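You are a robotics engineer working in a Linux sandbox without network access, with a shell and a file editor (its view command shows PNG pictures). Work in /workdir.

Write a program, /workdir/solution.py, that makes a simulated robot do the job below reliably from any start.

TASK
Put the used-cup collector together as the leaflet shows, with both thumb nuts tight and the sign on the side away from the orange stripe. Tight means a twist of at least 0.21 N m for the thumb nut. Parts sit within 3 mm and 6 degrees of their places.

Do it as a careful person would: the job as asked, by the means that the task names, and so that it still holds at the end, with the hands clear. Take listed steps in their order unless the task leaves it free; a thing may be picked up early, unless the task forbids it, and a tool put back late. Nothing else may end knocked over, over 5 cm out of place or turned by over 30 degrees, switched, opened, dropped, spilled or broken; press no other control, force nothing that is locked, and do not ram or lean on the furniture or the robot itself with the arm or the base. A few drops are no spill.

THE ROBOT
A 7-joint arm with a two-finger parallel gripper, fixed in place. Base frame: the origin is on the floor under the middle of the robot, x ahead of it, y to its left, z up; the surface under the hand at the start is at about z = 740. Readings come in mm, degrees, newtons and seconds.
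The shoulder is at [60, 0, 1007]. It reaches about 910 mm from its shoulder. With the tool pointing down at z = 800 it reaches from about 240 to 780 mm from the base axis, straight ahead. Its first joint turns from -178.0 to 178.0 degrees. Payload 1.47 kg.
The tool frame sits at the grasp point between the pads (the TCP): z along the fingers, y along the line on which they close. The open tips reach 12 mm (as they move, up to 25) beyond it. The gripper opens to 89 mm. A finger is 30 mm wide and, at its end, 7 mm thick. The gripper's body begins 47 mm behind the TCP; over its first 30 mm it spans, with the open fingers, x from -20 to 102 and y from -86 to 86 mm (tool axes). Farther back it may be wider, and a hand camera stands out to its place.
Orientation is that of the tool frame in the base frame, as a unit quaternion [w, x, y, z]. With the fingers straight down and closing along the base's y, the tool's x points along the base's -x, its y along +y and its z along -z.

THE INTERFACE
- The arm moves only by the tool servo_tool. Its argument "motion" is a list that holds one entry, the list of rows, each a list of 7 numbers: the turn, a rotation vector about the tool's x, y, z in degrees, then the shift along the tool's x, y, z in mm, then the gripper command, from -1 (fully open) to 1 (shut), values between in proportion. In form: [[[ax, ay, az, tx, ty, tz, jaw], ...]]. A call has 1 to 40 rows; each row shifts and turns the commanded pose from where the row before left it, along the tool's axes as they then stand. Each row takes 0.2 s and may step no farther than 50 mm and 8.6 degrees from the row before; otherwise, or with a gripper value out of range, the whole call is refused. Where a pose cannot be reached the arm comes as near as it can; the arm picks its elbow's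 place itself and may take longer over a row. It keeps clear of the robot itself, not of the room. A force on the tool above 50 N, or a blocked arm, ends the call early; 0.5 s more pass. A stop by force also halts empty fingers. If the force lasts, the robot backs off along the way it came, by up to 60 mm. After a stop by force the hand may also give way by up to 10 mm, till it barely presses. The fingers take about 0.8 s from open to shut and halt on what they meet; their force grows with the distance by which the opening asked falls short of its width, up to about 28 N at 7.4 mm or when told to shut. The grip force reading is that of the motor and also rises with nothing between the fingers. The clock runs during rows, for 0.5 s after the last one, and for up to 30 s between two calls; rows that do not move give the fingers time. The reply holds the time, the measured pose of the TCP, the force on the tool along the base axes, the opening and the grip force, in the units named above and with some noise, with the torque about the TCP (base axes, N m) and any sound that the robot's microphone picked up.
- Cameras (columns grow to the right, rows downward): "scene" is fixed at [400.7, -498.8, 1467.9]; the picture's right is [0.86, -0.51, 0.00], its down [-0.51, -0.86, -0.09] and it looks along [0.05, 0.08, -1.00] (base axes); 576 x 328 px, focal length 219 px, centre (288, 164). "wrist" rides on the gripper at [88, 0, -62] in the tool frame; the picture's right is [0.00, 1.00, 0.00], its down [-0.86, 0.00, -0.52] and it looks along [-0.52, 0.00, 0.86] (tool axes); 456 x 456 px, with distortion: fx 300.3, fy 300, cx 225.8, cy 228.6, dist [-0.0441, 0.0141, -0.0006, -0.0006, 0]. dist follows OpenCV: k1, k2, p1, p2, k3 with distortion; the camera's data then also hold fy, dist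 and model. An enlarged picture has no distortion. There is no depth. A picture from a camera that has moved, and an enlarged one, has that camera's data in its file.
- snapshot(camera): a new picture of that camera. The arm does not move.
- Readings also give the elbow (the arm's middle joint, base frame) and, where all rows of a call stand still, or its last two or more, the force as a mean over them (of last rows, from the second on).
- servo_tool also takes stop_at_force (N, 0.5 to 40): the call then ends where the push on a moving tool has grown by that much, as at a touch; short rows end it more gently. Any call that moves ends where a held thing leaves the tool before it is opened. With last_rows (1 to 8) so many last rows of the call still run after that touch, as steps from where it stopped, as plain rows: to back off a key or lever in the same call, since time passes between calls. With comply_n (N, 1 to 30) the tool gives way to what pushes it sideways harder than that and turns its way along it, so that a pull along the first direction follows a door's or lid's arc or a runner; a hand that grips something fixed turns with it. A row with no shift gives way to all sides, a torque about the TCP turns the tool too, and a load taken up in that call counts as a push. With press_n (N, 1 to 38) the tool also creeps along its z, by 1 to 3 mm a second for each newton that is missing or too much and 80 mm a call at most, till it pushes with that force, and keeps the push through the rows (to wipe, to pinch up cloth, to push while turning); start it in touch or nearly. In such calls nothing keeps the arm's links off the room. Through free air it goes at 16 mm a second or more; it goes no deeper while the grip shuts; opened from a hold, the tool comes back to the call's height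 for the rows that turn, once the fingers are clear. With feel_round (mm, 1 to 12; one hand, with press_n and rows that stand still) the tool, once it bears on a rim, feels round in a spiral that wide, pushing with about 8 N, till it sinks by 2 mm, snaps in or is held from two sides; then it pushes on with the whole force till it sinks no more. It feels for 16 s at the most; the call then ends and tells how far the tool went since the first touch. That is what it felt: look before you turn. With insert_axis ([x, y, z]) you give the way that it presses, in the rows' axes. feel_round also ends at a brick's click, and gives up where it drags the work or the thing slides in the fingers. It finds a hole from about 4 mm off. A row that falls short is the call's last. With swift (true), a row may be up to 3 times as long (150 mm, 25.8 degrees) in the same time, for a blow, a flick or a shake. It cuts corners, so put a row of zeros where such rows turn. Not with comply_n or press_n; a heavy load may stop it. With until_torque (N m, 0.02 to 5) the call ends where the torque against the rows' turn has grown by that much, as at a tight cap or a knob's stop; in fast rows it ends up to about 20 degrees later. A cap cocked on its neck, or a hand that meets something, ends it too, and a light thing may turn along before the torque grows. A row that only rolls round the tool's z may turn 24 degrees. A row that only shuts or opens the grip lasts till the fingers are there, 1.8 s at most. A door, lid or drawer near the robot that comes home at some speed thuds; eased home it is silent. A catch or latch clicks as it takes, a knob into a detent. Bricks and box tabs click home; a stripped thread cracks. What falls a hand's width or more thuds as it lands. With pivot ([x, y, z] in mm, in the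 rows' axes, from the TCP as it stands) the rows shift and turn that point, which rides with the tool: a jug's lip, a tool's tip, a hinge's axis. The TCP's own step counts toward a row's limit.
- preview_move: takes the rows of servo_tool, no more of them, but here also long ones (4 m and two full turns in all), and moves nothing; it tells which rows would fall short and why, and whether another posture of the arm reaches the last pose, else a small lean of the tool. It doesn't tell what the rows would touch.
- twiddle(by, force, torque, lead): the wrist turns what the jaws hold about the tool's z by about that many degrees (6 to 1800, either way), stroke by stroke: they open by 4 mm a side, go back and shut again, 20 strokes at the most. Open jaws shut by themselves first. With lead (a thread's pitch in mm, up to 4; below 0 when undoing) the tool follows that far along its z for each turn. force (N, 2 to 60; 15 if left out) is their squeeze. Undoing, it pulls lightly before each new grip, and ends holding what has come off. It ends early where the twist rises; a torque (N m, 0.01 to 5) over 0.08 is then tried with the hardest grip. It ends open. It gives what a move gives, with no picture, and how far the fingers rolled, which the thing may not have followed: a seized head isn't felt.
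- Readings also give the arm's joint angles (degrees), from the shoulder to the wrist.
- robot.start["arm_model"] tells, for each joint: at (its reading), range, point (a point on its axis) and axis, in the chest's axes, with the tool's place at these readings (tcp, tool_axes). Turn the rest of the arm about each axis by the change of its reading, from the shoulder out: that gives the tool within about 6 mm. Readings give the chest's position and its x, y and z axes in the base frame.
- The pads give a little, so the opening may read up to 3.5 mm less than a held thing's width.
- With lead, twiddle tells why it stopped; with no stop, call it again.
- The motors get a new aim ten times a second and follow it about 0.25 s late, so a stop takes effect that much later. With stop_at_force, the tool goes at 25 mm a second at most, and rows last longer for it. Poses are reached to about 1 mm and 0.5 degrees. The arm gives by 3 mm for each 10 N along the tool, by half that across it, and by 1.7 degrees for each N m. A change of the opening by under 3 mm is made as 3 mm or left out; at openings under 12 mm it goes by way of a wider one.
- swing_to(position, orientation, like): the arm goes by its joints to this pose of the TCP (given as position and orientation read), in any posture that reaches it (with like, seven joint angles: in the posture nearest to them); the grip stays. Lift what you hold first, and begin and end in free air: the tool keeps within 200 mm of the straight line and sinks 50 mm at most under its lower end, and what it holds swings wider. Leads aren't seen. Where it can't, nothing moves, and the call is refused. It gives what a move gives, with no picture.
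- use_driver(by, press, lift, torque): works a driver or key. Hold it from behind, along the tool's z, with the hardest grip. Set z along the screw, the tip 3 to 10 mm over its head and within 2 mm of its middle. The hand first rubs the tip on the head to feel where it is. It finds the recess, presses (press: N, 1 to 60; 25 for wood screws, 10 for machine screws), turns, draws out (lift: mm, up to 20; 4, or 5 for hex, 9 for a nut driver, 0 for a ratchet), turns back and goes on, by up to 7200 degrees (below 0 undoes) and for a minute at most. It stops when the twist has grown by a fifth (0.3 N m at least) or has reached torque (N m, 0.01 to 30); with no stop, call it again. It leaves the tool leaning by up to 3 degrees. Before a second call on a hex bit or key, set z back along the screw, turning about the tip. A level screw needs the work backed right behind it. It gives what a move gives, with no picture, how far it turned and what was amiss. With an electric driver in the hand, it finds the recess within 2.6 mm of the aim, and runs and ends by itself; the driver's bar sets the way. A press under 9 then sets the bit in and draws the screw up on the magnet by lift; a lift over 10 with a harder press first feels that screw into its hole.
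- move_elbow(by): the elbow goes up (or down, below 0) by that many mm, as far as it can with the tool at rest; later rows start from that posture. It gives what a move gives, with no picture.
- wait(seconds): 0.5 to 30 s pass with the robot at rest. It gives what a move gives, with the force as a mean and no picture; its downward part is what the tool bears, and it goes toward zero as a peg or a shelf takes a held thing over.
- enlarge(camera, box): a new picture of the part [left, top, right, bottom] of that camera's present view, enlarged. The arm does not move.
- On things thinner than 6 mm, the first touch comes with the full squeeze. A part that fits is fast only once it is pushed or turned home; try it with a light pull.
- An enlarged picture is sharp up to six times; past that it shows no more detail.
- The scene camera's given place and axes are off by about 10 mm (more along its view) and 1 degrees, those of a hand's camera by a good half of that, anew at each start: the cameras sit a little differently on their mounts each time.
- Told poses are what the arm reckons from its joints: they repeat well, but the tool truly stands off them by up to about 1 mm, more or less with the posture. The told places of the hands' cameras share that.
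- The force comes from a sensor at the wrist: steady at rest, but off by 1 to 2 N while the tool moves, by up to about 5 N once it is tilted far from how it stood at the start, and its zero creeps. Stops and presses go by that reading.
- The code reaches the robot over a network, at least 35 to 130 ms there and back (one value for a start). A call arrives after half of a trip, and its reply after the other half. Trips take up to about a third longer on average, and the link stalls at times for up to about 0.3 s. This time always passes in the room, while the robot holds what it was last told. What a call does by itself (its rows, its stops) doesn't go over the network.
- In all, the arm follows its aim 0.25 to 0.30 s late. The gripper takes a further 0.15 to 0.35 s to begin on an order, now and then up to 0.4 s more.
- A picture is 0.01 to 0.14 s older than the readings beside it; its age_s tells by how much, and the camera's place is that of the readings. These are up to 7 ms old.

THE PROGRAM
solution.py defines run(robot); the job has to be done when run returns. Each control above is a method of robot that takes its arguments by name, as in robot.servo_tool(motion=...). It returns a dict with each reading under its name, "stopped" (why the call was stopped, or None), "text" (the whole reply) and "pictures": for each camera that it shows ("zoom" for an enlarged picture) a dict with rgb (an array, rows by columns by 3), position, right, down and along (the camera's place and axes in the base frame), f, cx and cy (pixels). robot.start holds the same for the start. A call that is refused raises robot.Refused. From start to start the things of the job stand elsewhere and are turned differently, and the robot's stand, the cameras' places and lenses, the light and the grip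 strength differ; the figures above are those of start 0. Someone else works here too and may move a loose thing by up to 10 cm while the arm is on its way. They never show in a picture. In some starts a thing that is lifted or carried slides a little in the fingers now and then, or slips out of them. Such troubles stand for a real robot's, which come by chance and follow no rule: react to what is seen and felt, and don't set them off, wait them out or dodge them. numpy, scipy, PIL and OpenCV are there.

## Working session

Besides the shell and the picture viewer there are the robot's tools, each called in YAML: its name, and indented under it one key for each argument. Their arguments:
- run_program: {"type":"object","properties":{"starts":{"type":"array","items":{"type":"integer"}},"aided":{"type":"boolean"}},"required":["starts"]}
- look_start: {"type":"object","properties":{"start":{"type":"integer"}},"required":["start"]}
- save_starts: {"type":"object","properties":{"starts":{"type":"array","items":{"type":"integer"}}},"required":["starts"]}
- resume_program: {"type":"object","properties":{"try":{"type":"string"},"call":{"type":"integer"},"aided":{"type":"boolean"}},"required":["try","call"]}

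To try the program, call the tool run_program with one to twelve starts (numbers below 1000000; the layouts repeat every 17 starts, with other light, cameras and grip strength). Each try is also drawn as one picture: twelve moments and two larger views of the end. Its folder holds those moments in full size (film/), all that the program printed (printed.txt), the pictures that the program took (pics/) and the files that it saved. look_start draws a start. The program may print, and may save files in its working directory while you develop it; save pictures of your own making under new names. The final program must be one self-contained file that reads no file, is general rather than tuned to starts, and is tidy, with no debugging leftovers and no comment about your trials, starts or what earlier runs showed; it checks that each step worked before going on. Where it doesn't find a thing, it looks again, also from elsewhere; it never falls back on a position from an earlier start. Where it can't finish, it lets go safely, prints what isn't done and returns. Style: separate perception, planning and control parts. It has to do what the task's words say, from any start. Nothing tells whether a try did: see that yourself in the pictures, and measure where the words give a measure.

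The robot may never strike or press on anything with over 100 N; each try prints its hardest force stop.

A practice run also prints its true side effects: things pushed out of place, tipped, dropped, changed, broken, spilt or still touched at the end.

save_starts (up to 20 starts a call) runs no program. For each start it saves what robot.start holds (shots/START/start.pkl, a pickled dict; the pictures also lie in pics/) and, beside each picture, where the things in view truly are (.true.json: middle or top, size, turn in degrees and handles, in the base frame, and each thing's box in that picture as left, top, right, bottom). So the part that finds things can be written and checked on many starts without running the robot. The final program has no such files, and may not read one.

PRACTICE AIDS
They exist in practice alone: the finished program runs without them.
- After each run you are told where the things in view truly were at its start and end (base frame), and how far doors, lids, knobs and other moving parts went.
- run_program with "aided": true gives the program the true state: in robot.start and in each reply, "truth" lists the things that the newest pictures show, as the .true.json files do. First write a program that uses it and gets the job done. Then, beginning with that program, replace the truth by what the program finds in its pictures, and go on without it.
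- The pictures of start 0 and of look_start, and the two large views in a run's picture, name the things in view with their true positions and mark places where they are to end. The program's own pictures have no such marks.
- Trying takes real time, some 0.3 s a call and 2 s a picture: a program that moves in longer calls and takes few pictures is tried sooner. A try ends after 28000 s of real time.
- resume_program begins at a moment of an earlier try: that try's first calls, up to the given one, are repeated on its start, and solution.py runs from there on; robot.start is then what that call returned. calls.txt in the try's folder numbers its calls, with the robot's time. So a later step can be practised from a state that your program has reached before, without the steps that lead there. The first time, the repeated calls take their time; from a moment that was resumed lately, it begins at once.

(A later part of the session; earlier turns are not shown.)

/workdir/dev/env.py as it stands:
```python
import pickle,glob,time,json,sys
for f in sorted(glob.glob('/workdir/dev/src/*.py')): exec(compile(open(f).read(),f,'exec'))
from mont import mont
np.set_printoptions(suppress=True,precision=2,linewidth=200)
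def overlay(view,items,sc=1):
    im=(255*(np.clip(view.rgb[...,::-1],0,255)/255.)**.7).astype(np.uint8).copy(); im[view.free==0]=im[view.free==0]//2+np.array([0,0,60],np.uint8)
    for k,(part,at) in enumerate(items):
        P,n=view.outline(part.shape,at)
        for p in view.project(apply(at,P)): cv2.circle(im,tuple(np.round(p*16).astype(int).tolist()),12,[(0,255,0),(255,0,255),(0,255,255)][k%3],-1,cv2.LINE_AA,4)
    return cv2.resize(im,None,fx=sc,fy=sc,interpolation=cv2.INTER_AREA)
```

```bash
cd /workdir/dev; cat src/c_parts.py; cat src/b_shapes.py; cat src/a_geometry.py
```

```text
TABLE = 740.
DECK = 14.      # top of the base's slab
SPIGOT_Y = 82.  # the tubes' seats, to either side of the middle
POST_Y = 147.
POST_TOP = 167.
PLATE_FOOT = DECK + 130
PLATE_TOP = 6.
COLLAR_TOP = 22.
SLOT_X = 45.
SLOT_TOP = 20.
SPOUT = 38.     # length of the funnel's spout
LEDGE = 59.     # height of the ledge in the funnel
THREAD = 7.5    # a nut drops onto its post till it stands this far above the plate
PITCH = 1.25
SIDES = (-1, 1)

_SPIGOT = [(0, DECK), (42.4, DECK), (42.4, DECK + 7), (39, DECK + 12), (0, DECK + 12)]
_SPIGOTS = [Lathe(_SPIGOT, (0, side * SPIGOT_Y), soft=[2]) for side in SIDES]
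_RING = Lathe([(27.9, DECK), (32, DECK), (32, DECK + 8), (29.4, DECK + 8), (27.9, DECK + 6.5)], soft=[4])
_POSTS = [Lathe([(0, DECK), (4, DECK), (4, POST_TOP - 1.2), (3, POST_TOP), (0, POST_TOP)],
                (0, side * POST_Y), soft=[2]) for side in SIDES]
_COLLAR = Lathe([(10.5, PLATE_TOP), (19, PLATE_TOP), (19, COLLAR_TOP), (12, COLLAR_TOP), (10.5, COLLAR_TOP - 1.5)],
                soft=[0, 4])

SLOT = Shape(Block((10.8, 66.8), (PLATE_TOP, SLOT_TOP), (SLOT_X, 0), corner=2),
             Hole(Block((4.7, 60.7), (PLATE_TOP, SLOT_TOP), (SLOT_X, 0))))
SPIGOT = Part("spigot", Shape(Lathe(_SPIGOT, soft=[2])), [Bulk((85,), (DECK, DECK + 12))], "dark")
COLLAR = Part("collar", Shape(_COLLAR), [Bulk((38,), (PLATE_TOP, COLLAR_TOP))], "dark")
BASE = Part("base", Shape(*_SPIGOTS, _RING, *_POSTS),
            [Bulk((116, 330), (0, DECK))] + [Bulk((11,), (0, POST_TOP), (0, side * POST_Y)) for side in SIDES]
            + [Bulk((85,), (0, DECK + 12), (0, side * SPIGOT_Y)) for side in SIDES],
            "dark", Shape(*_SPIGOTS), symmetry=360, landmark=(SPIGOT, (0, SPIGOT_Y, 0)))
BOTTLE = Part("drain bottle",
              Shape(Lathe([(0, 0), (27, 0), (27, 93), (15.5, 108), (15.5, 120), (13.5, 120), (13.5, 2), (0, 2)],
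                          soft=[2, 3, 6])),
              [Bulk((54,), (0, 100)), Bulk((31,), (100, 120))], "pale",
              Shape(disc(24, 5, 85)), [np.eye(4), lying(90, 27)],
              grips=[Grip((0, 0, z), 14, 54, 74) for z in (78, 48, 20, 88, 6)])
TUBE = Part("cup tube", Shape(Lathe([(43, 0), (46, 0), (46, 130), (43, 130)])),
            [Bulk((92,), (0, 130))], "green", rests=[np.eye(4), lying(90, 46)],
            grips=[Grip((0, 44.5, 116), 14, 4, 34, (0, 180), range(-20, 21, 10)),
                   Grip((0, 44.5, 114), 0, 4, 34, (0, 180), range(-65, 66, 10), corner=-Z)])
PLATE = Part("top plate",
             Shape(Block((110, 330), (1, PLATE_TOP), corner=12), _COLLAR, *SLOT.pieces,
                   *[Hole(disc(radius, 1, PLATE_TOP, (0, side * y)))
                     for radius, y in ((41.45, SPIGOT_Y), (4.7, POST_Y)) for side in SIDES]),
             [Bulk((110, 330), (0, PLATE_TOP)), Bulk((38,), (0, COLLAR_TOP)),
              Bulk((11, 67), (0, SLOT_TOP), (SLOT_X, 0))], "dark", rests=[pose((0, 0, 9))], symmetry=360,
             landmark=(COLLAR, (0, 0, 0)),
             grips=[Grip((0, 0, 14), 6, 38, 46, spins=(0, 180, 90, 270), leans=(0, -5, 5, -10, 10))])
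NUT = Part("thumb nut",
           Shape(Lathe([(5, 0), (8.7, 0), (8.7, 5), (14.05, 5), (14.6, 5.6), (14.6, 14), (14.05, 15), (4.35, 15),
                        (4.35, .7)], soft=[4, 5, 8])),
           [Bulk((30,), (0, 15))], "neutral", rests=[np.eye(4), lying(90, 15), lying(180, 15)],
           stopovers=[np.eye(4), lying(90, 15), lying(90, 22)],
           grips=[Grip((0, 0, 10), 7, 30, 46), Grip((0, 0, 14), 0, 30, 40, corner=Z)])
FUNNEL = Part("drain funnel",
              Shape(Lathe([(7.5, 0), (8.6, 0), (10, 1.5), (10, SPOUT), (16.5, SPOUT), (29, 53.7), (29, 70), (26.5, 70),
                           (26.5, LEDGE), (21, LEDGE), (21, 52), (7.5, 40)], soft=[0, 1, 2, 3, 4, 5, 8, 10, 11])),
              [Bulk((20,), (0, SPOUT)), Bulk((44,), (SPOUT, LEDGE)), Bulk((58,), (47, 70), bore=53)], "orange",
              rests=[np.eye(4), lying(70.5, 9.9), lying(180, 70)], stopovers=[lying(70.5, 9.9), lying(90, 29)],
              grips=[Grip((0, 0, 62), 9, 58, 74), Grip((0, 0, 69), 0, 58, 68, corner=Z), Grip((0, 0, 20), 9, 20, 36)])
STRAINER = Part("strainer",
                Shape(Lathe([(0, 0), (24.75, 0), (24.75, 3), (6.5, 3), (6.5, 24), (5.5, 25), (0, 25)], soft=[1, 4])),
                [Bulk((49.5,), (0, 3)), Bulk((13,), (0, 25))], "neutral",
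                rests=[np.eye(4), lying(130, 20.1)], stopovers=[np.eye(4), lying(45, 18), lying(62, 22)],
                grips=[Grip((0, 0, 19), 7, 13, 22), Grip((0, 0, 1.5), 7, 49.5, 66)])
SIGN = Part("sign", Shape(Block((4, 60), (0, 110))), [Bulk((4, 60), (0, 110))], "yellow",
            Shape(Block((4, 56), (20, 108))), [np.eye(4), lying(90, 2)], symmetry=180,
            stopovers=[lying(90, 2)],
            grips=[Grip((0, 0, 94), 14, 4, 28, spins=[90])]
            + [Grip((1.7, 0, z), 0, 60, 69, (0, 180), range(-155, 156, 10), corner=X) for z in (85, 55, 25)])

KIT = {PLATE: 1, TUBE: 2, BOTTLE: 1, FUNNEL: 1, SIGN: 1, STRAINER: 1, NUT: 2}

# What is built onto the work table, as seen from the base's place: the risers for the plate, a stand for the funnel,
# the holder of the sign, and the leaflet's stand and board.
HOLDER_DEPTH = 16.
FITTINGS = Part("fittings", None,
                [Bulk((114, 10), (0, 9), (-165, side * 125)) for side in SIDES]
                + [Bulk((34,), (0, 36), (5, -335), bore=22), Bulk((260, 450), (0, 100), (207, 0))]
                + [Bulk((3.5, 68), (0, HOLDER_DEPTH), (-95 + side * 4.5, -335)) for side in SIDES])
LEAFLET = Part("leaflet", None, [Bulk((10, 430), (0, 332), (5, 0))])
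LEAFLET_AT = pose((87, 0, 100), turn(Y, 36))

# ============================================================================
# Parts
# ============================================================================

def _line(a, b, spacing):
    count = np.linalg.norm(b - a) / spacing
    count = int(np.clip(max(count, min(4 * count, 8)), 1, 120))  # short edges get more than their share
    steps = (np.arange(count)[:, None] + .5) / count
    return a + steps * (b - a), np.tile(unit(b - a), (count, 1))


class Lathe:
    """A body turned about an upright axis, from its closed (radius, height) profile."""
    CELL = .1

    def __init__(self, profile, at=(0, 0), soft=()):
        self.profile, self.at, self.soft = np.array(profile, float), np.r_[at, 0.], soft
        self.low = self.profile.min(0) - 1
        cells = np.round((self.profile - self.low) / self.CELL).astype(np.int32)
        cells[self.profile[:, 0] == 0, 0] = 0
        self.section = np.zeros(cells.max(0)[::-1] + 10, np.uint8)
        cv2.fillPoly(self.section, [cells], 1)
        self.section = cv2.erode(self.section, np.ones((5, 5), np.uint8)) > 0

    def contains(self, points):
        p = points - self.at
        column = (np.hypot(p[..., 0], p[..., 1]) - self.low[0]) / self.CELL
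        row = (p[..., 2] - self.low[1]) / self.CELL
        rows, columns = self.section.shape
        return self.section[np.clip(row, 0, rows - 1).astype(int), np.clip(column, 0, columns - 1).astype(int)]

    def edges(self, eye, spacing):
        """Its sharp rims, and its flanks and soft rims where they outline it for the eye."""
        eye = eye - self.at
        steps = np.roll(self.profile, -1, 0) - self.profile
        for i, (r, z) in enumerate(self.profile):
            if r == 0:
                continue
            a = np.linspace(0, 2 * np.pi, int(np.clip(2 * np.pi * r / spacing, 10, 200)), endpoint=False)
            if i in self.soft:
                sight = np.c_[np.full(len(a), z - eye[2]), eye[0] * np.cos(a) + eye[1] * np.sin(a) - r]
                a = a[(sight @ steps[i - 1]) * (sight @ steps[i]) < 0]
            yield (self.at + np.c_[r * np.cos(a), r * np.sin(a), np.full(len(a), z)],
                   np.c_[-np.sin(a), np.cos(a), 0 * a])
            widening, rise = steps[i]
            if rise > 1.6:
                cosine = (r + (eye[2] - z) * widening / rise) / max(np.hypot(*eye[:2]), 1e-6)
                for side in (-1, 1) if abs(cosine) < .95 else ():
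                    a = np.arctan2(eye[1], eye[0]) + side * np.arccos(cosine)
                    out = np.array([np.cos(a), np.sin(a), 0])
                    foot = self.at + r * out + z * Z
                    yield _line(foot, foot + widening * out + rise * Z, spacing)


class Block:
    """A box whose upright corners may be rounded."""

    def __init__(self, size, heights, at=(0, 0), corner=0.):
        self.half = np.r_[size, heights[1] - heights[0]] / 2
        self.middle, self.corner = np.r_[at, np.mean(heights)], corner

    def contains(self, points, margin=.2):
        out = np.abs(points - self.middle) - (self.half - margin)
        rounded = np.hypot(*np.moveaxis(np.maximum(out[..., :2] + self.corner, 0), -1, 0))
        return (rounded <= self.corner) & (out[..., 2] < 0)

    def edges(self, eye, spacing):
        for along in range(2 if self.corner else 3):
            reach = np.eye(3)[along] * (self.half[along] - self.corner)
            for signs in itertools.product((-1, 1), repeat=2):
                middle = self.middle + np.insert(signs, along, 0) * self.half
                yield _line(middle - reach, middle + reach, spacing)


class Hole:
    """A piece that is cut out of the others."""

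    def __init__(self, piece):
        self.piece, self.edges = piece, piece.edges

    def contains(self, points):
        return np.any([self.piece.contains(points + shift) for shift in .5 * np.r_[np.eye(3), -np.eye(3)]], 0)


class Placed:
    """A shape at a pose, as a piece of a larger one."""

    def __init__(self, shape, at):
        self.shape, self.at, self.back = shape, at, inverse(at)

    def contains(self, points):
        return self.shape.contains(apply(self.back, points))

    def edges(self, eye, spacing):
        points, ways = self.shape.edges(apply(self.back, eye), spacing)
        yield apply(self.at, points), ways @ self.at[:3, :3].T


class Shape:
    """Pieces joined to one rigid body."""

    def __init__(self, *pieces):
        self.pieces = pieces

    def contains(self, points):
        inside = np.zeros(points.shape[:-1], bool)
        for piece in self.pieces:
            if isinstance(piece, Hole):
                inside[inside] = ~piece.contains(points[inside])
            else:
                inside |= piece.contains(points)
        return inside

    def edges(self, eye, spacing):
        lines = [line for piece in self.pieces for line in piece.edges(eye, spacing)]
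        return np.vstack([points for points, _ in lines]), np.vstack([ways for _, ways in lines])

    def hides(self, points, eye, depth=150):
        steps = np.r_[np.arange(.6, 12, .8), np.arange(12, depth, 2.)]
        return self.contains(points[:, None] + unit(eye - points)[:, None] * steps[:, None]).any(1)


def disc(radius, low, high, at=(0, 0)):
    return Lathe([(0, low), (radius, low), (radius, high), (0, high)], at)


class Bulk:
    """An upright box (length, width) or cylinder (diameter,) that a thing fills."""

    def __init__(self, size, heights, at=(0, 0), bore=0):
        self.round, self.bore = len(size) == 1, bore
        self.half = np.array([size[0], size[-1], heights[1] - heights[0]]) / 2
        self.middle = np.r_[at, np.mean(heights)]

    def distance(self, points):
        out = np.abs(points - self.middle)
        if self.round:
            radius = np.hypot(out[..., 0], out[..., 1])
            across = np.maximum(radius - self.half[0], self.bore / 2 - radius if self.bore else -np.inf)
            out = np.stack([across, out[..., 2] - self.half[2]], -1)
        else:
            out = out - self.half
        return np.linalg.norm(np.maximum(out, 0), axis=-1) + np.minimum(out.max(-1), 0)

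    def skin(self, spacing):
        """Points on its surface."""
        x, y, z = (np.linspace(-h, h, int(2 * h / spacing) + 2) for h in self.half)
        if self.round:
            a = np.linspace(0, 2 * np.pi, max(16, 4 * int(1.6 * self.half[0] / spacing)), endpoint=False)
            points = [(self.half[0] * np.cos(b), self.half[0] * np.sin(b), h) for b in a for h in z]
        else:
            points = [p for p in itertools.product(x, y, z) if (np.abs(p) >= self.half - 1e-6).any()]
        return self.middle + np.array(points)


class Grip:
    """A way to hold a part: the fingers close on `point`, which lies `bite` behind their tips.

    With `corner`, a direction, it is the fingertips' foremost corner that way that goes to the point.
    """

    def __init__(self, point, bite, width, opening, spins=(0,), leans=range(-140, 141, 10), corner=None):
        self.point, self.bite, self.width, self.opening = np.array(point, float), bite, width, opening
        self.spins, self.leans, self.corner, self.offsets = spins, leans, corner, (0,)

    def cramped(self):
        """The same grip for tight places: the fingers open less, go less deep, and may be set off to one side."""
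        grip = copy.copy(self)
        grip.opening, grip.bite = max(self.width + 7, 14), min(self.bite, 5)
        grip.offsets = (0, -9, 9) if self.corner is None and not self.point[1] else (0,)
        return grip


class Part:
    """A kind of thing: its looks, the room it takes, the ways it can lie on the table and how it is held.

    Its frame has the origin under its middle and z up, as it stands in the collector.
    """

    def __init__(self, name, shape, bulk, paint=None, painted=None, rests=(np.eye(4),), symmetry=0, landmark=None,
                 grips=(), stopovers=None):
        self.name, self.shape, self.bulk, self.paint = name, shape, bulk, paint
        self.rests, self.grips = rests, [*grips, *(grip.cramped() for grip in grips)]  # the usual ones come first
        self.stopovers = stopovers or rests[:2]  # the ways it may be set down to be taken anew
        self.symmetry = symmetry  # the turn about z after which it looks the same; 0 if it is round
        self.landmark = landmark  # a round piece of it that is quick to find, and where that sits
        self.skin = np.vstack([piece.skin(15) for piece in bulk])
        low, high = self.skin.min(0), self.skin.max(0)
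        self.middle, self.size = (low + high) / 2, np.linalg.norm(high - low)
        tried = np.random.default_rng(0).uniform(low, high, (6000, 3))
        self.flecks = tried[(painted or shape).contains(tried)][:40] if paint else None  # points that show its paint


class Thing:
    """A part in its present place."""

    def __init__(self, part, at):
        self.part, self.at = part, at
        self.loose = bool(part.grips)  # it is still to be fitted
        self.doubtful = False          # it may lie otherwise than `at` says
        self.source = at               # where it was last picked up
        self.seat = None               # where it is to go
        self.tried = []                # the tool poses from which taking it came to nothing
        self.finds = []                # where searches have found it since it was last in the fingers

    @property
    def middle(self):
        return apply(self.at, self.part.middle)

    @property
    def skin(self):
        return apply(self.at, self.part.skin)

    @property
    def upright(self):
        return self.at[2, 2] > .97


def joined(things):
    """One part made of these things, in the frame of the first."""
    whole = copy.copy(things[0].part)
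    whole.shape = Shape(*[Placed(thing.part.shape, inverse(things[0].at) @ thing.at) for thing in things])
    whole.paint, whole.landmark = "any", None
    return whole


def lying(tilt, height):
    return pose((0, 0, height), turn(Y, tilt))


"""Assembles the used-cup collector as its leaflet shows.

Lengths are in mm and angles in degrees. A pose is a 4 x 4 matrix.

  geometry    small helpers for poses
  parts       what the parts look like and where they belong
  perception  finds and measures parts in the hand camera's pictures
  planning    arm postures, free paths and grasps
  control     moves the arm and the gripper
  the job     the leaflet's steps, each one checked
"""
import contextlib
import copy
import functools
import itertools
import re

import cv2
import numpy as np
from scipy.optimize import least_squares
from scipy.sparse import csgraph, csr_matrix
from scipy.spatial import KDTree
from scipy.spatial.transform import Rotation


# ============================================================================
# Geometry
# ============================================================================

X, Y, Z = np.eye(3)


def unit(v):
    v = np.asarray(v, float)
    return v / np.maximum(np.linalg.norm(v, axis=-1, keepdims=True), 1e-12)


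def turn(axis, angle):
    return Rotation.from_rotvec(unit(axis) * angle, degrees=True).as_matrix()


def turn_vector(rotation):
    return Rotation.from_matrix(rotation).as_rotvec(degrees=True)


def turn_between(a, b):
    """The smallest rotation that takes direction a to direction b."""
    axis = np.cross(a, b)
    return turn(axis if np.linalg.norm(axis) > 1e-9 else np.cross(a, [.6, .8, 0]), angle_between(a, b))


def angle_between(a, b):
    return np.degrees(np.arccos(np.clip(unit(a) @ unit(b), -1, 1)))


def heading(v):
    return np.degrees(np.arctan2(v[1], v[0]))


def wrap(angle):
    return (angle + 180) % 360 - 180


def pose(position=(0, 0, 0), rotation=np.eye(3)):
    matrix = np.eye(4)
    matrix[:3, :3], matrix[:3, 3] = rotation, position
    return matrix


def twist(values):
    """The pose made of a shift and a rotation vector, six numbers in all."""
    return pose(values[:3], Rotation.from_rotvec(values[3:], degrees=True).as_matrix())


def twist_of(matrix):
    return np.r_[matrix[:3, 3], turn_vector(matrix[:3, :3])]


def inverse(matrix):
    return pose(-matrix[:3, :3].T @ matrix[:3, 3], matrix[:3, :3].T)


def apply(matrix, points):
    return np.asarray(points, float) @ matrix[:3, :3].T + matrix[:3, 3]


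def shifted(matrix, shift):
    return pose(matrix[:3, 3] + shift, matrix[:3, :3])


def between(a, b, share):
    return a @ twist(share * twist_of(inverse(a) @ b))


HALF_TURN = pose(rotation=turn(Z, 180))
```

```bash
cd /workdir; ls; ls runs 2>/dev/null | tail -15; cat dev/rl.py; cat dev/dbg.py; cat dev/cont.py
```

```text
__pycache__
dev
pics
runs
shots
solution.py
start0
041_start149
041_start150
041_start151
041_start152
041_start153
042_start154
042_start155
042_start156
042_start157
042_start158
042_start159
042_start160
042_start161
042_start162
042_start163
from env import *
PARTS={p.name:p for p in list(globals().values()) if isinstance(p,Part)}
class Run:
    def __init__(s,name):
        s.dir=glob.glob(f'/workdir/runs/{name}*')[0]; s.D=pickle.load(open(s.dir+'/log.pkl','rb')); s.L=s.D['log']; st=s.D['start']
        s.K=Kinematics(st); s.cam=Camera(st['pictures']['wrist'],s.K.tool)
    def view(s,k):
        e=s.L[k]; s.cam.mount=e['mount']; s.cam.balance=e.get('balance',s.cam.balance); return View(s.cam,e['pic'],e['pic'].get('tcp',e['tool'][:3,3]),e['pic'].get('opening',e['opening']))
    def base(s,k): return [t for t in s.L[k]['things'] if t[0]=='base'][0][1]['at']
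    def scene(s,k):
        e=s.L[k]; S=Scene(s.D['site'],s.K.shoulder)
        if any(n=='fittings' for n,d in e['things']): S.things=[]
        for n,d in e['things']:
            if n in PARTS: t=Thing(PARTS[n],None); t.__dict__.update(d); S.things.append(t)
        s.cam.mount=e['mount']
        return S,Planner(s.K,S,s.cam)


# ---- development only ----
import pickle, time, traceback, copy
np.set_printoptions(suppress=True, precision=2, linewidth=250)
_LOG = []
_PARTS = {p.name: p for p in list(globals().values()) if isinstance(p, Part)}
class _Proxy:
    def __init__(s, robot, n=0):
        s.r, s.n, s.start, s.Refused, s.f = robot, n, robot.start, robot.Refused, open('calls_full.txt', 'w')
    def __getattr__(s, name):
        def call(**k):
            s.n += 1
            a = dict(k)
            if 'motion' in a: m = np.array(a.pop('motion')[0]); a['rows'] = len(m); a['sum'] = m[:, :6].sum(0).round(2).tolist(); a['jaw'] = round(m[-1, 6], 2)
            if 'position' in a: a = {q: np.round(v, 1).tolist() for q, v in a.items() if q != 'orientation'}
            try: r = getattr(s.r, name)(**k)
            except s.Refused as e: print(s.n, name, a, 'REFUSED', e, file=s.f, flush=True); raise
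            print(s.n, name, a, '->', *[r.get(q) for q in ('position', 'force', 'ft_torque', 'grip_width', 'finger_force', 'stopped') if r.get(q) is not None],
                  [l for l in r['text'].split('\n') if ':' not in l[:18] or 'sound' in l[:18]] if name != 'enlarge' else '', file=s.f, flush=True)
            s.last = r
            return r
        return call
def _overlay(view, items):
    im = (255 * (np.clip(view.rgb[..., ::-1], 0, 255) / 255.) ** .6).astype(np.uint8).copy()
    im[view.free == 0] = im[view.free == 0] * .8 + np.array([0, 0, 25])
    for k, (part, at) in enumerate(items):
        P, n = view.outline(part.shape, at, 7)
        for p in view.project(apply(at, P)):
            cv2.circle(im, tuple(np.round(p * 16).astype(int).tolist()), 12, [(0, 255, 0), (255, 0, 255)][k % 2], -1, cv2.LINE_AA, 4)
    return im
def _state(j):
    th = lambda t: (t.part.name, {k: v for k, v in t.__dict__.items() if isinstance(v, (np.ndarray, bool, np.bool_, int, float, type(None)))})
    return dict(call=j.arm.robot.n, things=[th(t) for t in j.scene.things] if j.scene else [], held=j.held and th(j.held), hold=j.hold, grip=j.held and j.held.part.grips.index(j.grip),
                aim=j.arm.aim, tool=j.arm.tool, jaw=j.arm.jaw, opening=j.arm.opening, mount=j.camera.mount, balance=j.camera.balance)
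def note(tag, *a, view=None):
    out, items = [], []
    for i, x in enumerate(a):
        if isinstance(x, Sighting):
            items.append((a[i + 1], x.at))
            b = note.job.base.at if note.job.base else np.eye(4)
            l = inverse(b) @ x.at
            out.append('m%.2f e%.2f v%.2f at%s tilt%.1f' % (x.merit, x.edges, x.in_view, l[:3, 3].round(1), angle_between(l[:3, 2], Z)))
        elif isinstance(x, Part): out[:0] = [x.name] * (x.name not in out)
        elif isinstance(x, float): out.append('%.2f' % x)
        else: out.append(str(x)[:40] if isinstance(x, str) and x.startswith('stopped in') else str(x))
    k = len(_LOG)
    if not (_LOG and tag in ('search', 'examined') and out == note.last): print(f'{k}/{note.job.arm.robot.n} {tag}:', *out, file=note.f, flush=True)
    note.last = out
    _LOG.append(dict(tag=tag, items=[(p.name, at) for p, at in items], pic=getattr(view, 'raw', None), **_state(note.job)))
    if view is not None:
        im = _overlay(view, items); cv2.putText(im, f'{k} {tag}', (3, 14), 0, .55, (0, 255, 255), 1); cv2.imwrite('n%03d.png' % k, im)
_view_init = View.__init__
def _vi(self, camera, picture, tcp, opening):
    _view_init(self, camera, picture, tcp, opening); self.raw = dict(picture, tcp=tcp, opening=opening)
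View.__init__ = _vi
_asm_init = Assembly.__init__
def _ai(self, robot):
    _asm_init(self, robot); note.job = self; self.start = robot.start
Assembly.__init__ = _ai
def resume(robot, folder, k):
    D = pickle.load(open(f'/workdir/runs/{folder}/log.pkl', 'rb')); e = D['log'][k]
    now = robot.start; robot.start = D['start']; job = Assembly(robot); robot.n = e['call']
    if 'position' not in now: now = robot.wait(seconds=.5)
    job.arm._read(now); job.arm.aim, job.arm.jaw, job.camera.mount = e['aim'], e['jaw'], e['mount']
    job.scene = Scene(D['site'], job.kinematics.shoulder); job.planner = Planner(job.kinematics, job.scene, job.camera)
    def th(x):
        t = Thing(_PARTS[x[0]], None); t.__dict__.update(x[1]); return t
    job.scene.things = [th(x) for x in e['things'] if x[0] in _PARTS]; job.camera.balance = e.get('balance', job.camera.balance); job.held, job.hold = e['held'] and th(e['held']), e['hold']
    job.grip = job.held and job.held.part.grips[e.get('grip') or 0]
    job.base = job.scene.of(BASE)[0]
    if not job.scene.of(FITTINGS): job.scene.things[:0] = [None, None]; job.scene.place_fittings(levelled(job.base.at) if job.base.at[:3, 0] @ D['site'][:3, 0] > 0 else levelled(job.base.at) @ HALF_TURN)
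    return job
_run = run
def run(robot):
    t0 = time.time(); note.f = open('notes.txt', 'w')
    try: globals().get('experiment', _run)(_Proxy(robot))
    except Exception: traceback.print_exc(limit=-2)
    print('real %.0f s, cpu %.0f s' % (time.time() - t0, time.process_time()))
    j = note.job
    pickle.dump(dict(log=_LOG, start=dict(j.start), site=j.scene and j.scene.site), open('log.pkl', 'wb'))

def cont(robot, folder, k, upto=99):
    job = resume(robot, folder, k)
    steps, done = job.steps(), 2
    try:
        while done < min(len(steps), upto):
            try: steps[done][1](); done += 1
            except Setback as s: print('Setback', s); done = 2
        print('ok')
    except Trouble as t: print('STOP', t)
    job.withdraw()
```

```bash
cd /workdir/runs; grep -h -E "turned|TROUBLE" 042_start158/notes.txt | cut -c1-220; echo; grep -h -E "sign|straight" 042_start155/notes.txt | tail -8 | cut -c1-220; echo; for d in 042_start15[4-9] 042_start163; do echo $d; grep -E "turned" $d/notes.txt | tail -3 | sed 's/.*gap/gap/' | tr '\n' ' '; echo; done
```

```text
72/263 turned: thumb nut m0.63 e0.63 v1.00 at[  0.2 147.  154.7] tilt0.1 2.50  gap 4.70
73/271 turned: thumb nut m0.63 e0.63 v1.00 at[  0.  147.  151.5] tilt0.1 2.50  gap 1.48
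74/279 turned: thumb nut m0.64 e0.64 v1.00 at[  -0.6 -148.3  156.6] tilt0.2 2.50  gap 6.61
75/287 turned: thumb nut m0.65 e0.65 v1.00 at[  -0.7 -148.2  153.6] tilt0.2 2.50  gap 3.56
76/295 turned: thumb nut m0.53 e0.53 v1.00 at[  -0.8 -147.8  151.6] tilt0.1 2.05 it turns too hard, or the strokes slip, at about 0.43 N m gap 1.62
77/303 turned: thumb nut m0.61 e0.61 v1.00 at[  -1.3 -148.3  152.1] tilt0.2 2.50 the twist at the wrist rose to the torque asked for gap 2.14
78/311 turned: thumb nut m0.69 e0.69 v1.00 at[  0.2 146.7 150.9] tilt0.1 2.50 the twist at the wrist rose to the torque asked for gap 0.91
79/319 turned: thumb nut m0.63 e0.63 v1.00 at[  -1.1 -148.3  152.4] tilt0.2 2.50 the twist at the wrist rose to the torque asked for gap 2.42
80/327 turned: thumb nut m0.43 e0.43 v1.00 at[  -1.1 -148.3  150.9] tilt0.1 -1  gap 0.91
81/328 TROUBLE: a thumb nut is fast but not down on the plate
82/336 turned: thumb nut m0.55 e0.55 v1.00 at[  -1.  -148.3  152.6] tilt0.2 2.50 the twist at the wrist rose to the torque asked for gap 2.58
83/344 turned: thumb nut m0.44 e0.44 v1.00 at[  -1.2 -148.3  151.2] tilt0.1 -1  gap 1.17
84/345 TROUBLE: a thumb nut is fast but not down on the plate
85/353 turned: thumb nut m0.59 e0.59 v1.00 at[  -1.2 -148.3  152.2] tilt0.2 2.50 the twist at the wrist rose to the torque asked for gap 2.23

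160/643 search: sign m0.93 e0.93 v1.00 at[-176.7 -109.9    1.9] tilt90.1 m0.68 e0.68 v1.00 at[-176.6 -108.4    3. ] tilt65.4 m0.54 e0.54 v1.00 at[-148.5   -5.2    1.6] tilt45.5
164/655 examined: sign m0.93 e0.93 v0.99 at[-176.8 -109.8    1.8] tilt90.4
167/660 before grasp: sign m0.93 e0.93 v1.00 at[-176.7 -110.7    1.8] tilt90.0 [-23.61   0.    80.25 151.81  -0.    96.71]
169/667 in hand: sign m0.90 e0.90 v0.87 at[-176.7 -110.6   41.6] tilt89.9 [ 0.19  0.03  0.16 -0.09  0.1  -0.01] 59.90
170/678 in hand: sign m0.87 e0.87 v0.87 at[ 45.2   0.2 182.1] tilt0.3 [-0.01  0.02 -0.26  0.03  0.08 -0.1 ] 59.90
173/684 fitted: sign m0.93 e0.93 v0.79 at[ 45.9   0.7 148.3] tilt4.1 [ 1.66  0.48 -1.79  0.21 -4.11  0.05]
174/684 done: sign
175/691 straight: sign m0.55 e0.55 v0.81 at[ 44.4   0.2 150.2] tilt0.9 -0.86 {-1: 1.2, 1: 1.2}

042_start154
gap 0.77 gap 0.97 gap 0.73 
042_start155
gap 0.26 gap 0.53 gap 0.05 
042_start156
gap 0.35 gap 0.27 gap 0.18 
042_start157
gap 0.49 gap 0.65 gap 0.57 
042_start158
gap 2.58 gap 1.17 gap 2.23 
042_start159
gap -0.33 gap 0.55 gap -0.01 
042_start163
gap 0.86 gap 0.70 gap 1.26 
```

```bash
cd /workdir/runs; for d in 03[5-9]_* 04[0-2]_*; do [ -f $d/notes.txt ] && grep -E "straight|fitted: sign" $d/notes.txt | sed "s/^/$d /" | cut -c1-150; done | tail -120
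```

```text
035_start111 108/386 fitted: sign m0.84 e0.84 v0.81 at[ 45.7  -0.5 149.9] tilt0.7 [ 0.23 -0.3  -0.56 -0.02  0.68 -0.14]
035_start111 110/392 straight: sign m0.83 e0.83 v0.81 at[ 45.9  -0.  150.2] tilt0.7 0.67 [ 0.41  0.19 -0.25  0.21  0.67 -0.05]
035_start112 140/511 fitted: sign m0.51 e0.51 v0.77 at[ 46.1   0.1 150. ] tilt1.6 [ 0.76 -0.04 -0.55  1.08  1.24 -0.32]
035_start112 142/517 straight: sign m0.79 e0.79 v0.80 at[ 44.9   0.2 150.2] tilt3.8 3.82 [-0.47  0.07 -0.33  0.24  3.83 -0.09]
035_start112 143/523 straight: sign m0.80 e0.80 v0.75 at[ 45.7  -0.4 149.9] tilt3.8 -3.75 [ 0.31 -0.5  -0.62  0.16 -3.75  0.07]
035_start112 144/529 straight: sign m0.80 e0.80 v0.78 at[ 45.3  -0.3 149.9] tilt2.5 -2.53 [-0.04 -0.38 -0.61  0.13 -2.53  0.06]
035_start112 145/535 straight: sign m0.84 e0.84 v0.88 at[ 45.3   0.7 150.5] tilt1.7 1.71 [-0.04  0.61  0.05  0.11  1.71 -0.02]
035_start113 181/639 fitted: sign m0.94 e0.94 v0.80 at[ 45.1   0.7 149. ] tilt1.8 [-0.29  0.78 -1.31 -0.32 -1.96 -0.07]
035_start113 183/645 straight: sign m0.87 e0.87 v0.81 at[ 45.2   0.5 150. ] tilt1.8 -1.97 [-0.2   0.61 -0.34 -0.15 -1.97 -0.14]
035_start115 108/385 fitted: sign m0.53 e0.53 v0.81 at[ 44.2  -0.1 150.5] tilt1.6 [-1.36  0.77  0.14  1.47 -0.61  0.95]
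035_start115 110/391 straight: sign m0.85 e0.85 v0.78 at[ 45.8  -0.5 150. ] tilt3.8 -3.76 [ 0.18  0.3  -0.34  0.25 -3.76 -0.06]
035_start115 111/397 straight: sign m0.87 e0.87 v0.81 at[ 45.9  -1.3 150. ] tilt1.2 1.15 [ 0.32 -0.42 -0.4  -0.51  1.15 -0.  ]
035_start116 121/428 fitted: sign m0.40 e0.40 v0.87 at[ 43.4   0.2 150. ] tilt0.1 [-1.49  0.27  0.16  0.06 -0.19  1.46]
035_start116 123/434 straight: sign m0.70 e0.70 v0.76 at[ 45.3  -0.8 149.3] tilt3.9 -4.08 [ 0.43 -0.73 -0.6   0.3  -4.08  0.07]
035_start116 124/440 straight: sign m0.66 e0.66 v0.78 at[ 44.5  -0.3 149.4] tilt3.8 3.57 [-0.39 -0.27 -0.46  0.36  3.57  0.08]
035_start116 125/446 straight: sign m0.72 e0.72 v0.81 at[ 45.   -0.6 149.3] tilt2.0 -2.16 [ 0.05 -0.56 -0.56  0.52 -2.16  0.14]
035_start117 124/413 fitted: sign m0.47 e0.47 v0.89 at[ 42.5   0.1 150.3] tilt0.2 [-2.35 -0.64 -0.16 -0.15 -0.06  3.11]
035_start117 126/419 straight: sign m0.74 e0.74 v0.77 at[ 45.2   1.1 150. ] tilt3.8 -3.99 [ 0.38  0.34 -0.46 -0.42 -3.99 -0.14]
035_start117 127/425 straight: sign m0.72 e0.72 v0.78 at[ 44.4   0.7 150.2] tilt4.0 3.75 [-0.45 -0.03 -0.26  0.05  3.75 -0.14]
035_start117 128/431 straight: sign m0.77 e0.77 v0.81 at[ 44.9   0.5 150.2] tilt1.8 -1.98 [ 0.09 -0.25 -0.23  0.   -1.98 -0.08]
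035_start118 120/441 fitted: sign m0.42 e0.42 v0.88 at[ 46.2  -0.3 149.5] tilt0.2 [ 1.46 -0.11 -0.18  0.23  0.09 -2.08]
035_start118 122/447 straight: sign m0.67 e0.67 v0.79 at[ 44.   -0.6 149.4] tilt3.9 3.82 [-0.83 -0.47 -0.22  0.31  3.82  0.07]
035_start118 123/453 straight: sign m0.73 e0.73 v0.79 at[ 44.9  -1.1 149.2] tilt3.8 -3.85 [ 0.07 -0.91 -0.44  0.31 -3.85  0.01]
035_start118 124/459 straight: sign m0.68 e0.68 v0.81 at[ 44.   -0.4 149.3] tilt3.9 3.83 [-0.8  -0.21 -0.34  0.19  3.83  0.09]
035_start118 125/465 straight: sign m0.75 e0.75 v0.76 at[ 45.1  -1.1 149.1] tilt3.8 -3.85 [ 0.31 -0.91 -0.56  0.57 -3.85  0.03]
035_start118 126/471 straight: sign m0.70 e0.70 v0.81 at[ 43.8  -0.6 149.3] tilt3.9 3.84 [-0.96 -0.43 -0.32  0.28  3.84  0.04]
035_start119 115/413 fitted: sign m0.50 e0.50 v0.81 at[ 44.9   1.1 149.7] tilt1.2 [-0.83  1.01 -0.09  0.86 -1.04  0.33]
035_start119 117/419 straight: sign m0.83 e0.83 v0.80 at[ 46.3   0.4 149.4] tilt3.8 -3.82 [ 0.57  0.23 -0.39  0.16 -3.82  0.02]
035_start119 118/425 straight: sign m0.83 e0.83 v0.81 at[ 45.8   0.  149.6] tilt1.5 1.31 [ 0.04 -0.13 -0.23 -0.51  1.31  0.06]
036_start112 163/622 fitted: sign m0.89 e0.89 v0.80 at[ 44.2  -1.3 149.2] tilt3.2 [ 0.36 -1.1  -0.92  0.01 -3.27  0.01]
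036_start112 165/628 straight: sign m0.85 e0.85 v0.80 at[ 44.9   0.1 150.1] tilt3.1 -3.21 {-1: 1.4, 1: 1.4}
036_start112 166/634 straight: sign m0.82 e0.82 v0.80 at[ 44.5  -0.  150. ] tilt1.4 1.14 {-1: 1.4, 1: 1.4}
036_start113 160/629 fitted: sign m0.92 e0.92 v0.79 at[ 44.5  -0.5 148.7] tilt3.6 [ 0.49 -0.18 -1.45 -0.11  3.43  0.08]
036_start113 171/662 fitted: sign m0.91 e0.91 v0.80 at[ 45.5  -1.6 148.5] tilt1.3 [-0.15 -1.88 -1.87 -0.15  1.17 -0.17]
036_start113 173/668 straight: sign m0.91 e0.91 v0.81 at[ 45.2  -0.6 150.2] tilt1.2 1.04 {-1: 1.4, 1: 1.4}
036_start120 109/419 fitted: sign m0.51 e0.51 v0.89 at[ 44.1  -0.3 151.1] tilt1.6 [-1.34 -0.81  0.56 -1.31 -1.26 -0.89]
036_start120 111/425 straight: sign m0.81 e0.81 v0.81 at[ 45.6   0.  150. ] tilt3.9 -3.93 {-1: 1.4, 1: 1.4}
036_start120 112/431 straight: sign m0.76 e0.76 v0.81 at[ 45.5   0.6 150.1] tilt1.1 0.70 {-1: 1.4, 1: 1.4}
036_start121 110/424 fitted: sign m0.84 e0.84 v0.79 at[ 43.9   3.7 149. ] tilt3.9 [-0.22  3.88 -2.11  1.34 -3.71 -0.68]
036_start121 127/483 fitted: sign m0.84 e0.84 v0.81 at[ 43.4  -1.6 151.4] tilt3.9 [-0.51 -1.27  0.22 -0.18  3.98 -0.02]
036_start121 129/489 straight: sign m0.84 e0.84 v0.81 at[ 43.3  -0.8 150.9] tilt4.0 3.95 {-1: 1.4, 1: 1.4}
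036_start121 130/495 straight: sign m0.83 e0.83 v0.81 at[ 43.9  -0.2 150.8] tilt1.2 -1.08 {-1: 1.4, 1: 1.4}
036_start122 146/567 fitted: sign m0.76 e0.76 v0.78 at[ 45.2   0.3 145. ] tilt3.7 [ 0.46 -0.37 -5.24 -0.1   3.52 -0.03]
036_start122 156/599 fitted: sign m0.86 e0.86 v0.81 at[ 45.8   0.4 150.2] tilt1.5 [ 0.26  0.15  0.06 -0.22  1.31 -0.03]
036_start122 158/605 straight: sign m0.87 e0.87 v0.81 at[ 45.6   0.4 150. ] tilt1.6 1.33 {-1: 1.4, 1: 1.4}
036_start123 120/474 fitted: sign m0.52 e0.52 v0.85 at[ 41.4   0.6 151.4] tilt1.7 [-2.9   0.51  0.47 -0.62  1.59  3.9 ]
036_start123 122/480 straight: sign m0.75 e0.75 v0.72 at[ 44.8   0.9 150.4] tilt4.0 -3.85 {-1: 1.4, 1: 1.4}
036_start123 123/486 straight: sign m0.87 e0.87 v0.81 at[ 44.7   0.1 150.7] tilt0.9 0.65 {-1: 1.4, 1: 1.4}
036_start124 126/490 fitted: sign m0.54 e0.54 v0.86 at[ 42.   -0.5 150.6] tilt1.0 [-2.89 -0.76  0.41 -0.8  -0.54 -4.74]
036_start124 128/496 straight: sign m0.83 e0.83 v0.81 at[ 45.2  -0.4 149.7] tilt3.8 -3.75 {-1: 1.4, 1: 1.4}
036_start124 129/502 straight: sign m0.81 e0.81 v0.76 at[ 44.6  -0.4 149.6] tilt3.9 3.91 {-1: 1.4, 1: 1.4}
036_start124 130/508 straight: sign m0.86 e0.86 v0.81 at[ 45.1   1.  150.2] tilt1.5 -1.24 {-1: 1.4, 1: 0.8999999999999999}
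036_start125 108/425 fitted: sign m0.49 e0.49 v0.89 at[ 44.    0.2 150.5] tilt0.6 [-1.37 -0.07 -0.1  -0.24 -0.47 -1.67]
036_start125 110/431 straight: sign m0.85 e0.85 v0.80 at[ 46.    0.8 150.1] tilt3.8 -3.79 {-1: 1.4, 1: 1.4}
036_start125 111/437 straight: sign m0.83 e0.83 v0.77 at[ 45.3   0.4 150.2] tilt3.9 3.91 {-1: 1.4, 1: 1.4}
036_start125 112/443 straight: sign m0.88 e0.88 v0.80 at[ 45.7   0.  149.8] tilt1.6 -1.47 {-1: 1.4, 1: 0.8999999999999999}
036_start126 146/564 fitted: sign m0.84 e0.84 v0.80 at[ 44.1  -1.4 148. ] tilt4.0 [-0.45 -0.93 -1.36 -0.18  3.83 -0.01]
036_start126 151/579 straight: sign m0.81 e0.81 v0.81 at[ 43.9   0.4 149. ] tilt3.9 3.71 {-1: 1.4, 1: 1.4}
036_start126 152/585 straight: sign m0.74 e0.74 v0.72 at[ 44.8   0.7 149. ] tilt3.9 -4.02 {-1: 1.4, 1: 1.4}
036_start126 153/591 straight: sign m0.80 e0.80 v0.81 at[ 44.1   0.4 149.2] tilt3.9 3.71 {-1: 0.8999999999999999, 1: 1.4}
036_start126 154/597 straight: sign m0.76 e0.76 v0.74 at[ 45.    0.8 149.1] tilt3.9 -4.02 {-1: 0.8999999999999999, 1: 0.8999999999999999}
036_start126 155/603 straight: sign m0.75 e0.75 v0.76 at[ 44.7   0.8 149.2] tilt2.9 -3.02 {-1: 0.3999999999999999, 1: 0.8999999999999999}
036_start126 156/609 straight: sign m0.89 e0.89 v0.88 at[ 44.7   0.  149.3] tilt1.6 1.20 {-1: 0.3999999999999999, 1: 1.25}
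036_start127 118/452 fitted: sign m0.93 e0.93 v0.80 at[ 44.9  -1.6 148.2] tilt1.2 [-0.05 -1.74 -1.81 -0.34  1.15  0.06]
036_start127 120/458 straight: sign m0.93 e0.93 v0.81 at[ 45.1  -0.3 149.8] tilt1.5 1.24 {-1: 1.4, 1: 1.4}
037_start132 172/688 fitted: sign m0.47 e0.47 v0.81 at[ 45.2  -1.5 149.9] tilt1.9 [ 0.58 -0.94 -0.28 -1.32  1.25 -0.16]
037_start132 174/694 straight: sign m0.76 e0.76 v0.74 at[ 43.9  -0.5 149.6] tilt4.0 4.00 {-1: 1.2, 1: 1.2}
037_start132 175/700 straight: sign m0.80 e0.80 v0.80 at[ 45.1  -0.5 149.8] tilt3.8 -3.76 {-1: 1.2, 1: 1.2}
037_start132 176/706 straight: sign m0.75 e0.75 v0.75 at[ 44.2  -0.5 149.7] tilt4.0 4.02 {-1: 0.7, 1: 1.2}
037_start132 177/712 straight: sign m0.87 e0.87 v0.81 at[ 44.3  -1.2 149.6] tilt0.7 0.12 {-1: 0.7, 1: 0.7}
037_start134 196/786 straight: sign m0.81 e0.81 v0.79 at[ 44.6  -0.1 149.5] tilt3.9 3.91 {-1: 1.2, 1: 1.2}
037_start134 197/792 straight: sign m0.90 e0.90 v0.80 at[ 44.8  -0.5 149.7] tilt1.3 -0.96 {-1: 1.2, 1: 1.2}
041_start147 328/1236 fitted: sign m0.90 e0.90 v0.80 at[ 45.1  -1.1 148.5] tilt1.1 [ 0.35 -1.21 -1.64  0.13  0.9  -0.19]
041_start147 330/1242 straight: sign m0.90 e0.90 v0.88 at[ 45.   -0.3 149.8] tilt1.2 0.82 {-1: 1.2, 1: 1.2}
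041_start148 183/735 fitted: sign m0.84 e0.84 v0.81 at[ 44.5  -2.7 150.8] tilt1.6 [ 0.12 -2.37  0.7  -0.67 -1.21  0.35]
041_start148 185/741 straight: sign m0.87 e0.87 v0.87 at[ 44.6  -1.1 149.8] tilt1.7 -1.34 {-1: 1.2, 1: 1.2}
041_start150 159/614 fitted: sign m0.62 e0.62 v0.81 at[ 47.   -0.4 150.4] tilt3.4 [ 1.72 -0.74  0.24 -0.84 -3.33 -3.69]
041_start150 161/620 straight: sign m0.86 e0.86 v0.74 at[ 45.6  -0.2 149.3] tilt3.9 -3.90 {-1: 1.2, 1: 1.2}
041_start150 162/626 straight: sign m0.89 e0.89 v0.88 at[ 45.3   1.1 149.8] tilt1.3 1.16 {-1: 1.2, 1: 1.2}
041_start152 178/684 fitted: sign m0.50 e0.50 v0.90 at[ 42.7  -0.7 151.4] tilt2.1 [-1.63 -1.22  1.   -2.11 -0.28 -1.81]
041_start152 180/690 straight: sign m0.83 e0.83 v0.76 at[ 44.5   0.4 150. ] tilt3.9 -3.75 {-1: 1.2, 1: 1.2}
041_start152 181/696 straight: sign m0.90 e0.90 v0.81 at[ 44.4  -0.4 150.2] tilt1.3 1.10 {-1: 1.2, 1: 1.2}
041_start153 176/692 fitted: sign m0.92 e0.92 v0.80 at[ 44.8   0.7 149.2] tilt3.1 [-0.23  1.42 -0.6   0.32  3.14  0.02]
041_start153 178/698 straight: sign m0.87 e0.87 v0.81 at[ 44.9   0.  149.3] tilt3.0 3.08 {-1: 1.2, 1: 1.2}
041_start153 179/704 straight: sign m0.91 e0.91 v0.81 at[ 44.7  -1.1 149.7] tilt0.6 0.17 {-1: 1.2, 1: 1.2}
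042_start154 159/596 fitted: sign m0.48 e0.48 v0.81 at[ 43.7  -0.3 150.1] tilt1.2 [-0.46 -0.54 -0.03 -0.21 -1.35  0.27]
042_start154 161/602 straight: sign m0.83 e0.83 v0.76 at[ 44.8  -0.6 149.7] tilt3.7 -3.86 {-1: 1.2, 1: 1.2}
042_start154 162/608 straight: sign m0.85 e0.85 v0.89 at[ 44.9   0.7 150.4] tilt1.0 0.77 {-1: 1.2, 1: 1.2}
042_start155 173/684 fitted: sign m0.93 e0.93 v0.79 at[ 45.9   0.7 148.3] tilt4.1 [ 1.66  0.48 -1.79  0.21 -4.11  0.05]
042_start155 175/691 straight: sign m0.55 e0.55 v0.81 at[ 44.4   0.2 150.2] tilt0.9 -0.86 {-1: 1.2, 1: 1.2}
042_start156 114/438 fitted: sign m0.38 e0.38 v0.81 at[ 46.8  -0.3 150.4] tilt1.2 [ 1.65 -0.53  0.15 -1.04 -0.38 -1.63]
042_start156 116/444 straight: sign m0.70 e0.70 v0.73 at[ 44.6  -0.  150. ] tilt3.8 3.89 {-1: 1.2, 1: 1.2}
042_start156 117/450 straight: sign m0.76 e0.76 v0.81 at[ 45.5   0.  149.8] tilt4.0 -3.88 {-1: 1.2, 1: 1.2}
042_start156 118/456 straight: sign m0.67 e0.67 v0.74 at[ 44.5   0.1 149.9] tilt3.8 3.87 {-1: 0.7, 1: 1.2}
042_start156 119/462 straight: sign m0.69 e0.69 v0.73 at[ 44.7   0.1 150.1] tilt3.8 3.88 {-1: 0.7, 1: 0.7}
042_start156 120/468 straight: sign m0.75 e0.75 v0.81 at[ 45.6   0.2 150.1] tilt3.9 -3.84 {-1: 1.0499999999999998, 1: 0.7}
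042_start156 121/474 straight: sign m0.67 e0.67 v0.71 at[ 44.7  -0.1 149.9] tilt3.8 3.90 {-1: 0.5499999999999998, 1: 0.7}
042_start156 122/480 straight: sign m0.86 e0.86 v0.81 at[ 44.8  -0.7 150.3] tilt1.4 -1.29 {-1: 0.5499999999999998, 1: 0.19999999999999996}
042_start157 133/522 fitted: sign m0.56 e0.56 v0.84 at[ 41.6   0.4 150.7] tilt1.6 [-3.44  0.73  0.03  0.58  1.43  3.74]
042_start157 135/528 straight: sign m0.79 e0.79 v0.73 at[ 45.4  -0.  150.2] tilt3.7 -3.81 {-1: 1.2, 1: 1.2}
042_start157 136/534 straight: sign m0.78 e0.78 v0.71 at[ 45.5  -0.3 150.1] tilt3.8 -3.85 {-1: 1.2, 1: 1.2}
042_start157 137/540 straight: sign m0.90 e0.90 v0.81 at[ 44.7  -0.7 150.5] tilt4.0 3.94 {-1: 1.2, 1: 1.5499999999999998}
042_start157 138/546 straight: sign m0.85 e0.85 v0.81 at[ 44.4   0.2 150.6] tilt0.3 0.15 {-1: 1.2, 1: 1.0499999999999998}
042_start158 121/492 fitted: sign m0.88 e0.88 v0.81 at[ 43.6   0.1 150.1] tilt0.7 [-0.08  0.4  -0.8   0.55  0.03  0.2 ]
042_start158 123/498 straight: sign m0.83 e0.83 v0.81 at[ 44.   -0.4 150.6] tilt0.0 -0.05 {-1: 1.2, 1: 1.2}
042_start159 105/410 fitted: sign m0.93 e0.93 v0.80 at[ 45.5  -1.5 148.8] tilt3.9 [ 0.34 -1.48 -1.38 -0.03 -3.96  0.  ]
042_start159 107/416 straight: sign m0.85 e0.85 v0.80 at[ 45.8   0.4 149.6] tilt3.7 -3.78 {-1: 1.2, 1: 1.2}
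042_start159 108/422 straight: sign m0.86 e0.86 v0.81 at[ 45.3  -0.2 149.9] tilt1.3 1.31 {-1: 1.2, 1: 1.2}
042_start163 120/467 fitted: sign m0.42 e0.42 v0.80 at[ 44.8  -0.3 149.4] tilt1.6 [ 0.27  0.55 -1.26  0.87  1.39  0.83]
042_start163 122/473 straight: sign m0.84 e0.84 v0.81 at[ 44.1  -0.9 150.4] tilt4.0 3.85 {-1: 1.2, 1: 1.2}
042_start163 123/479 straight: sign m0.82 e0.82 v0.81 at[ 44.4  -0.1 150.3] tilt0.9 -0.78 {-1: 1.2, 1: 1.2}
```

```bash
cd /workdir/runs; for d in 03[0-9]_* 042_*; do [ -f $d/notes.txt ] && grep -E "dropped" $d/notes.txt | sed "s/^/$d /" | cut -c1-150; done | tail -70; cat ../dev/t22.py
```

```text
030_start126 0/206 dropped: thumb nut [-137.85 -334.61  137.22]
031_start124 0/82 dropped: drain bottle [  0.71   1.6  165.41]
032_start111 8/60 dropped: drain bottle [ -21.62 -271.31  205.64]
032_start113 75/314 dropped: drain funnel [   5.69 -203.64  261.02]
035_start112 20/97 dropped: cup tube [ 18.33 311.12 309.7 ]
035_start112 70/241 dropped: thumb nut [ -52.61 -203.31  231.33]
035_start113 32/134 dropped: cup tube [ 63.03 176.03 307.71]
035_start118 9/67 dropped: drain bottle [ -55.1  -125.41  233.63]
036_start112 45/166 dropped: top plate [-164.92    0.45   82.61]
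036_start112 82/285 dropped: thumb nut [-143.55   -6.37  122.38]
036_start113 68/243 dropped: thumb nut [-135.89 -185.26   67.76]
036_start113 132/513 dropped: sign [-115.57 -173.59  148.54]
036_start122 106/404 dropped: sign [ -93.57 -245.32  144.83]
036_start122 131/500 dropped: sign [ 22.88 336.03  48.17]
036_start126 20/99 dropped: cup tube [-72.51 188.14 170.73]
036_start126 109/420 dropped: strainer [-175.47 -212.33   76.46]
036_start126 131/501 dropped: sign [ -92.36 -329.15  144.83]
037_start128 109/447 dropped: drain funnel [-76.76 -59.57 241.24]
037_start129 10/80 dropped: drain bottle [-40.03 -45.67 138.46]
037_start130 77/294 dropped: thumb nut [   1.48 -198.47  184.74]
037_start131 9/70 dropped: drain bottle [  -2.07 -208.35  178.06]
037_start131 45/192 dropped: cup tube [-42.26 133.81 179.49]
037_start131 83/311 dropped: thumb nut [   1.75 -209.55  193.26]
037_start131 132/536 dropped: drain funnel [-60.39 -61.91 244.78]
037_start132 9/75 dropped: drain bottle [ -57.24 -213.3   149.23]
037_start132 97/392 dropped: drain funnel [-25.57  -4.41 259.82]
037_start132 134/538 dropped: strainer [-60.43   0.21 253.97]
037_start133 9/77 dropped: drain bottle [-70.82 -70.6  145.32]
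037_start133 70/270 dropped: thumb nut [ -22.24 -169.89  212.96]
037_start134 34/183 dropped: cup tube [-56.78  -6.59 183.36]
037_start134 61/270 dropped: cup tube [-32.89 204.71 170.79]
037_start134 140/564 dropped: drain funnel [-116.04  -98.5   193.27]
037_start134 163/651 dropped: strainer [ -96.7  -218.35   90.05]
037_start134 186/746 dropped: sign [ 45.26   1.02 294.12]
037_start135 33/149 dropped: cup tube [-127.27  297.25  171.7 ]
037_start135 82/304 dropped: thumb nut [-101.76  115.04  199.42]
042_start154 79/262 dropped: thumb nut [-158.85 -201.64  124.15]
042_start155 144/570 dropped: sign [-125.42 -157.54  144.93]
042_start155 158/621 dropped: sign [-153.07  -66.2    61.59]
042_start157 31/144 dropped: cup tube [ 28.46 299.34 170.35]
042_start160 10/73 dropped: drain bottle [ -0.58   0.22 124.95]
042_start161 57/210 dropped: thumb nut [-113.44 -219.79  136.46]
042_start161 311/1272 dropped: thumb nut [ -80.05 -217.83  150.32]
042_start162 68/235 dropped: thumb nut [-106.76  142.18  194.74]
from t7 import *
for n in map(int,sys.argv[1:]):
    S,K,cam=scene_of(n); P=Planner(K,S,cam); B=S.site; print('layout',n)
    for (th,seat),depth in zip(jobs_of(S),(8,12,12,23,9.5,9.5,38,11,14)):
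        g,h,sp0=P.grasp(th,seat); p=th.part; h=sp0@h
        tool=shifted(th.at@h,40*Z); d,spin=P.stance(p,seat,g,inverse(sp0)@h,[th]); h0=inverse(sp0)@h; t2=shifted(seat@spin@h0,(depth+18)*Z)
        pts=np.vstack([hand_points(g.width),apply(inverse(h0),p.skin)])
        S.things.remove(th); q=K.solve(tool); t0=time.time(); r=P.low_route(tool,q,t2,pts,p,inverse(h0)); S.things.append(th); th.at=seat; th.loose=False
        def w(q):
            T=K.forward(q)[0]; m=apply(inverse(B)@T@inverse(h0),p.middle); return '(%d,%d,%d|%d)'%(m[0],m[1],apply(T,pts)[:,2].min()-740,q[6])
        print('  ',p.name[-6:],'%.0fs'%(time.time()-t0),r and ' '.join(map(w,[q]+r[1])),flush=True)
```

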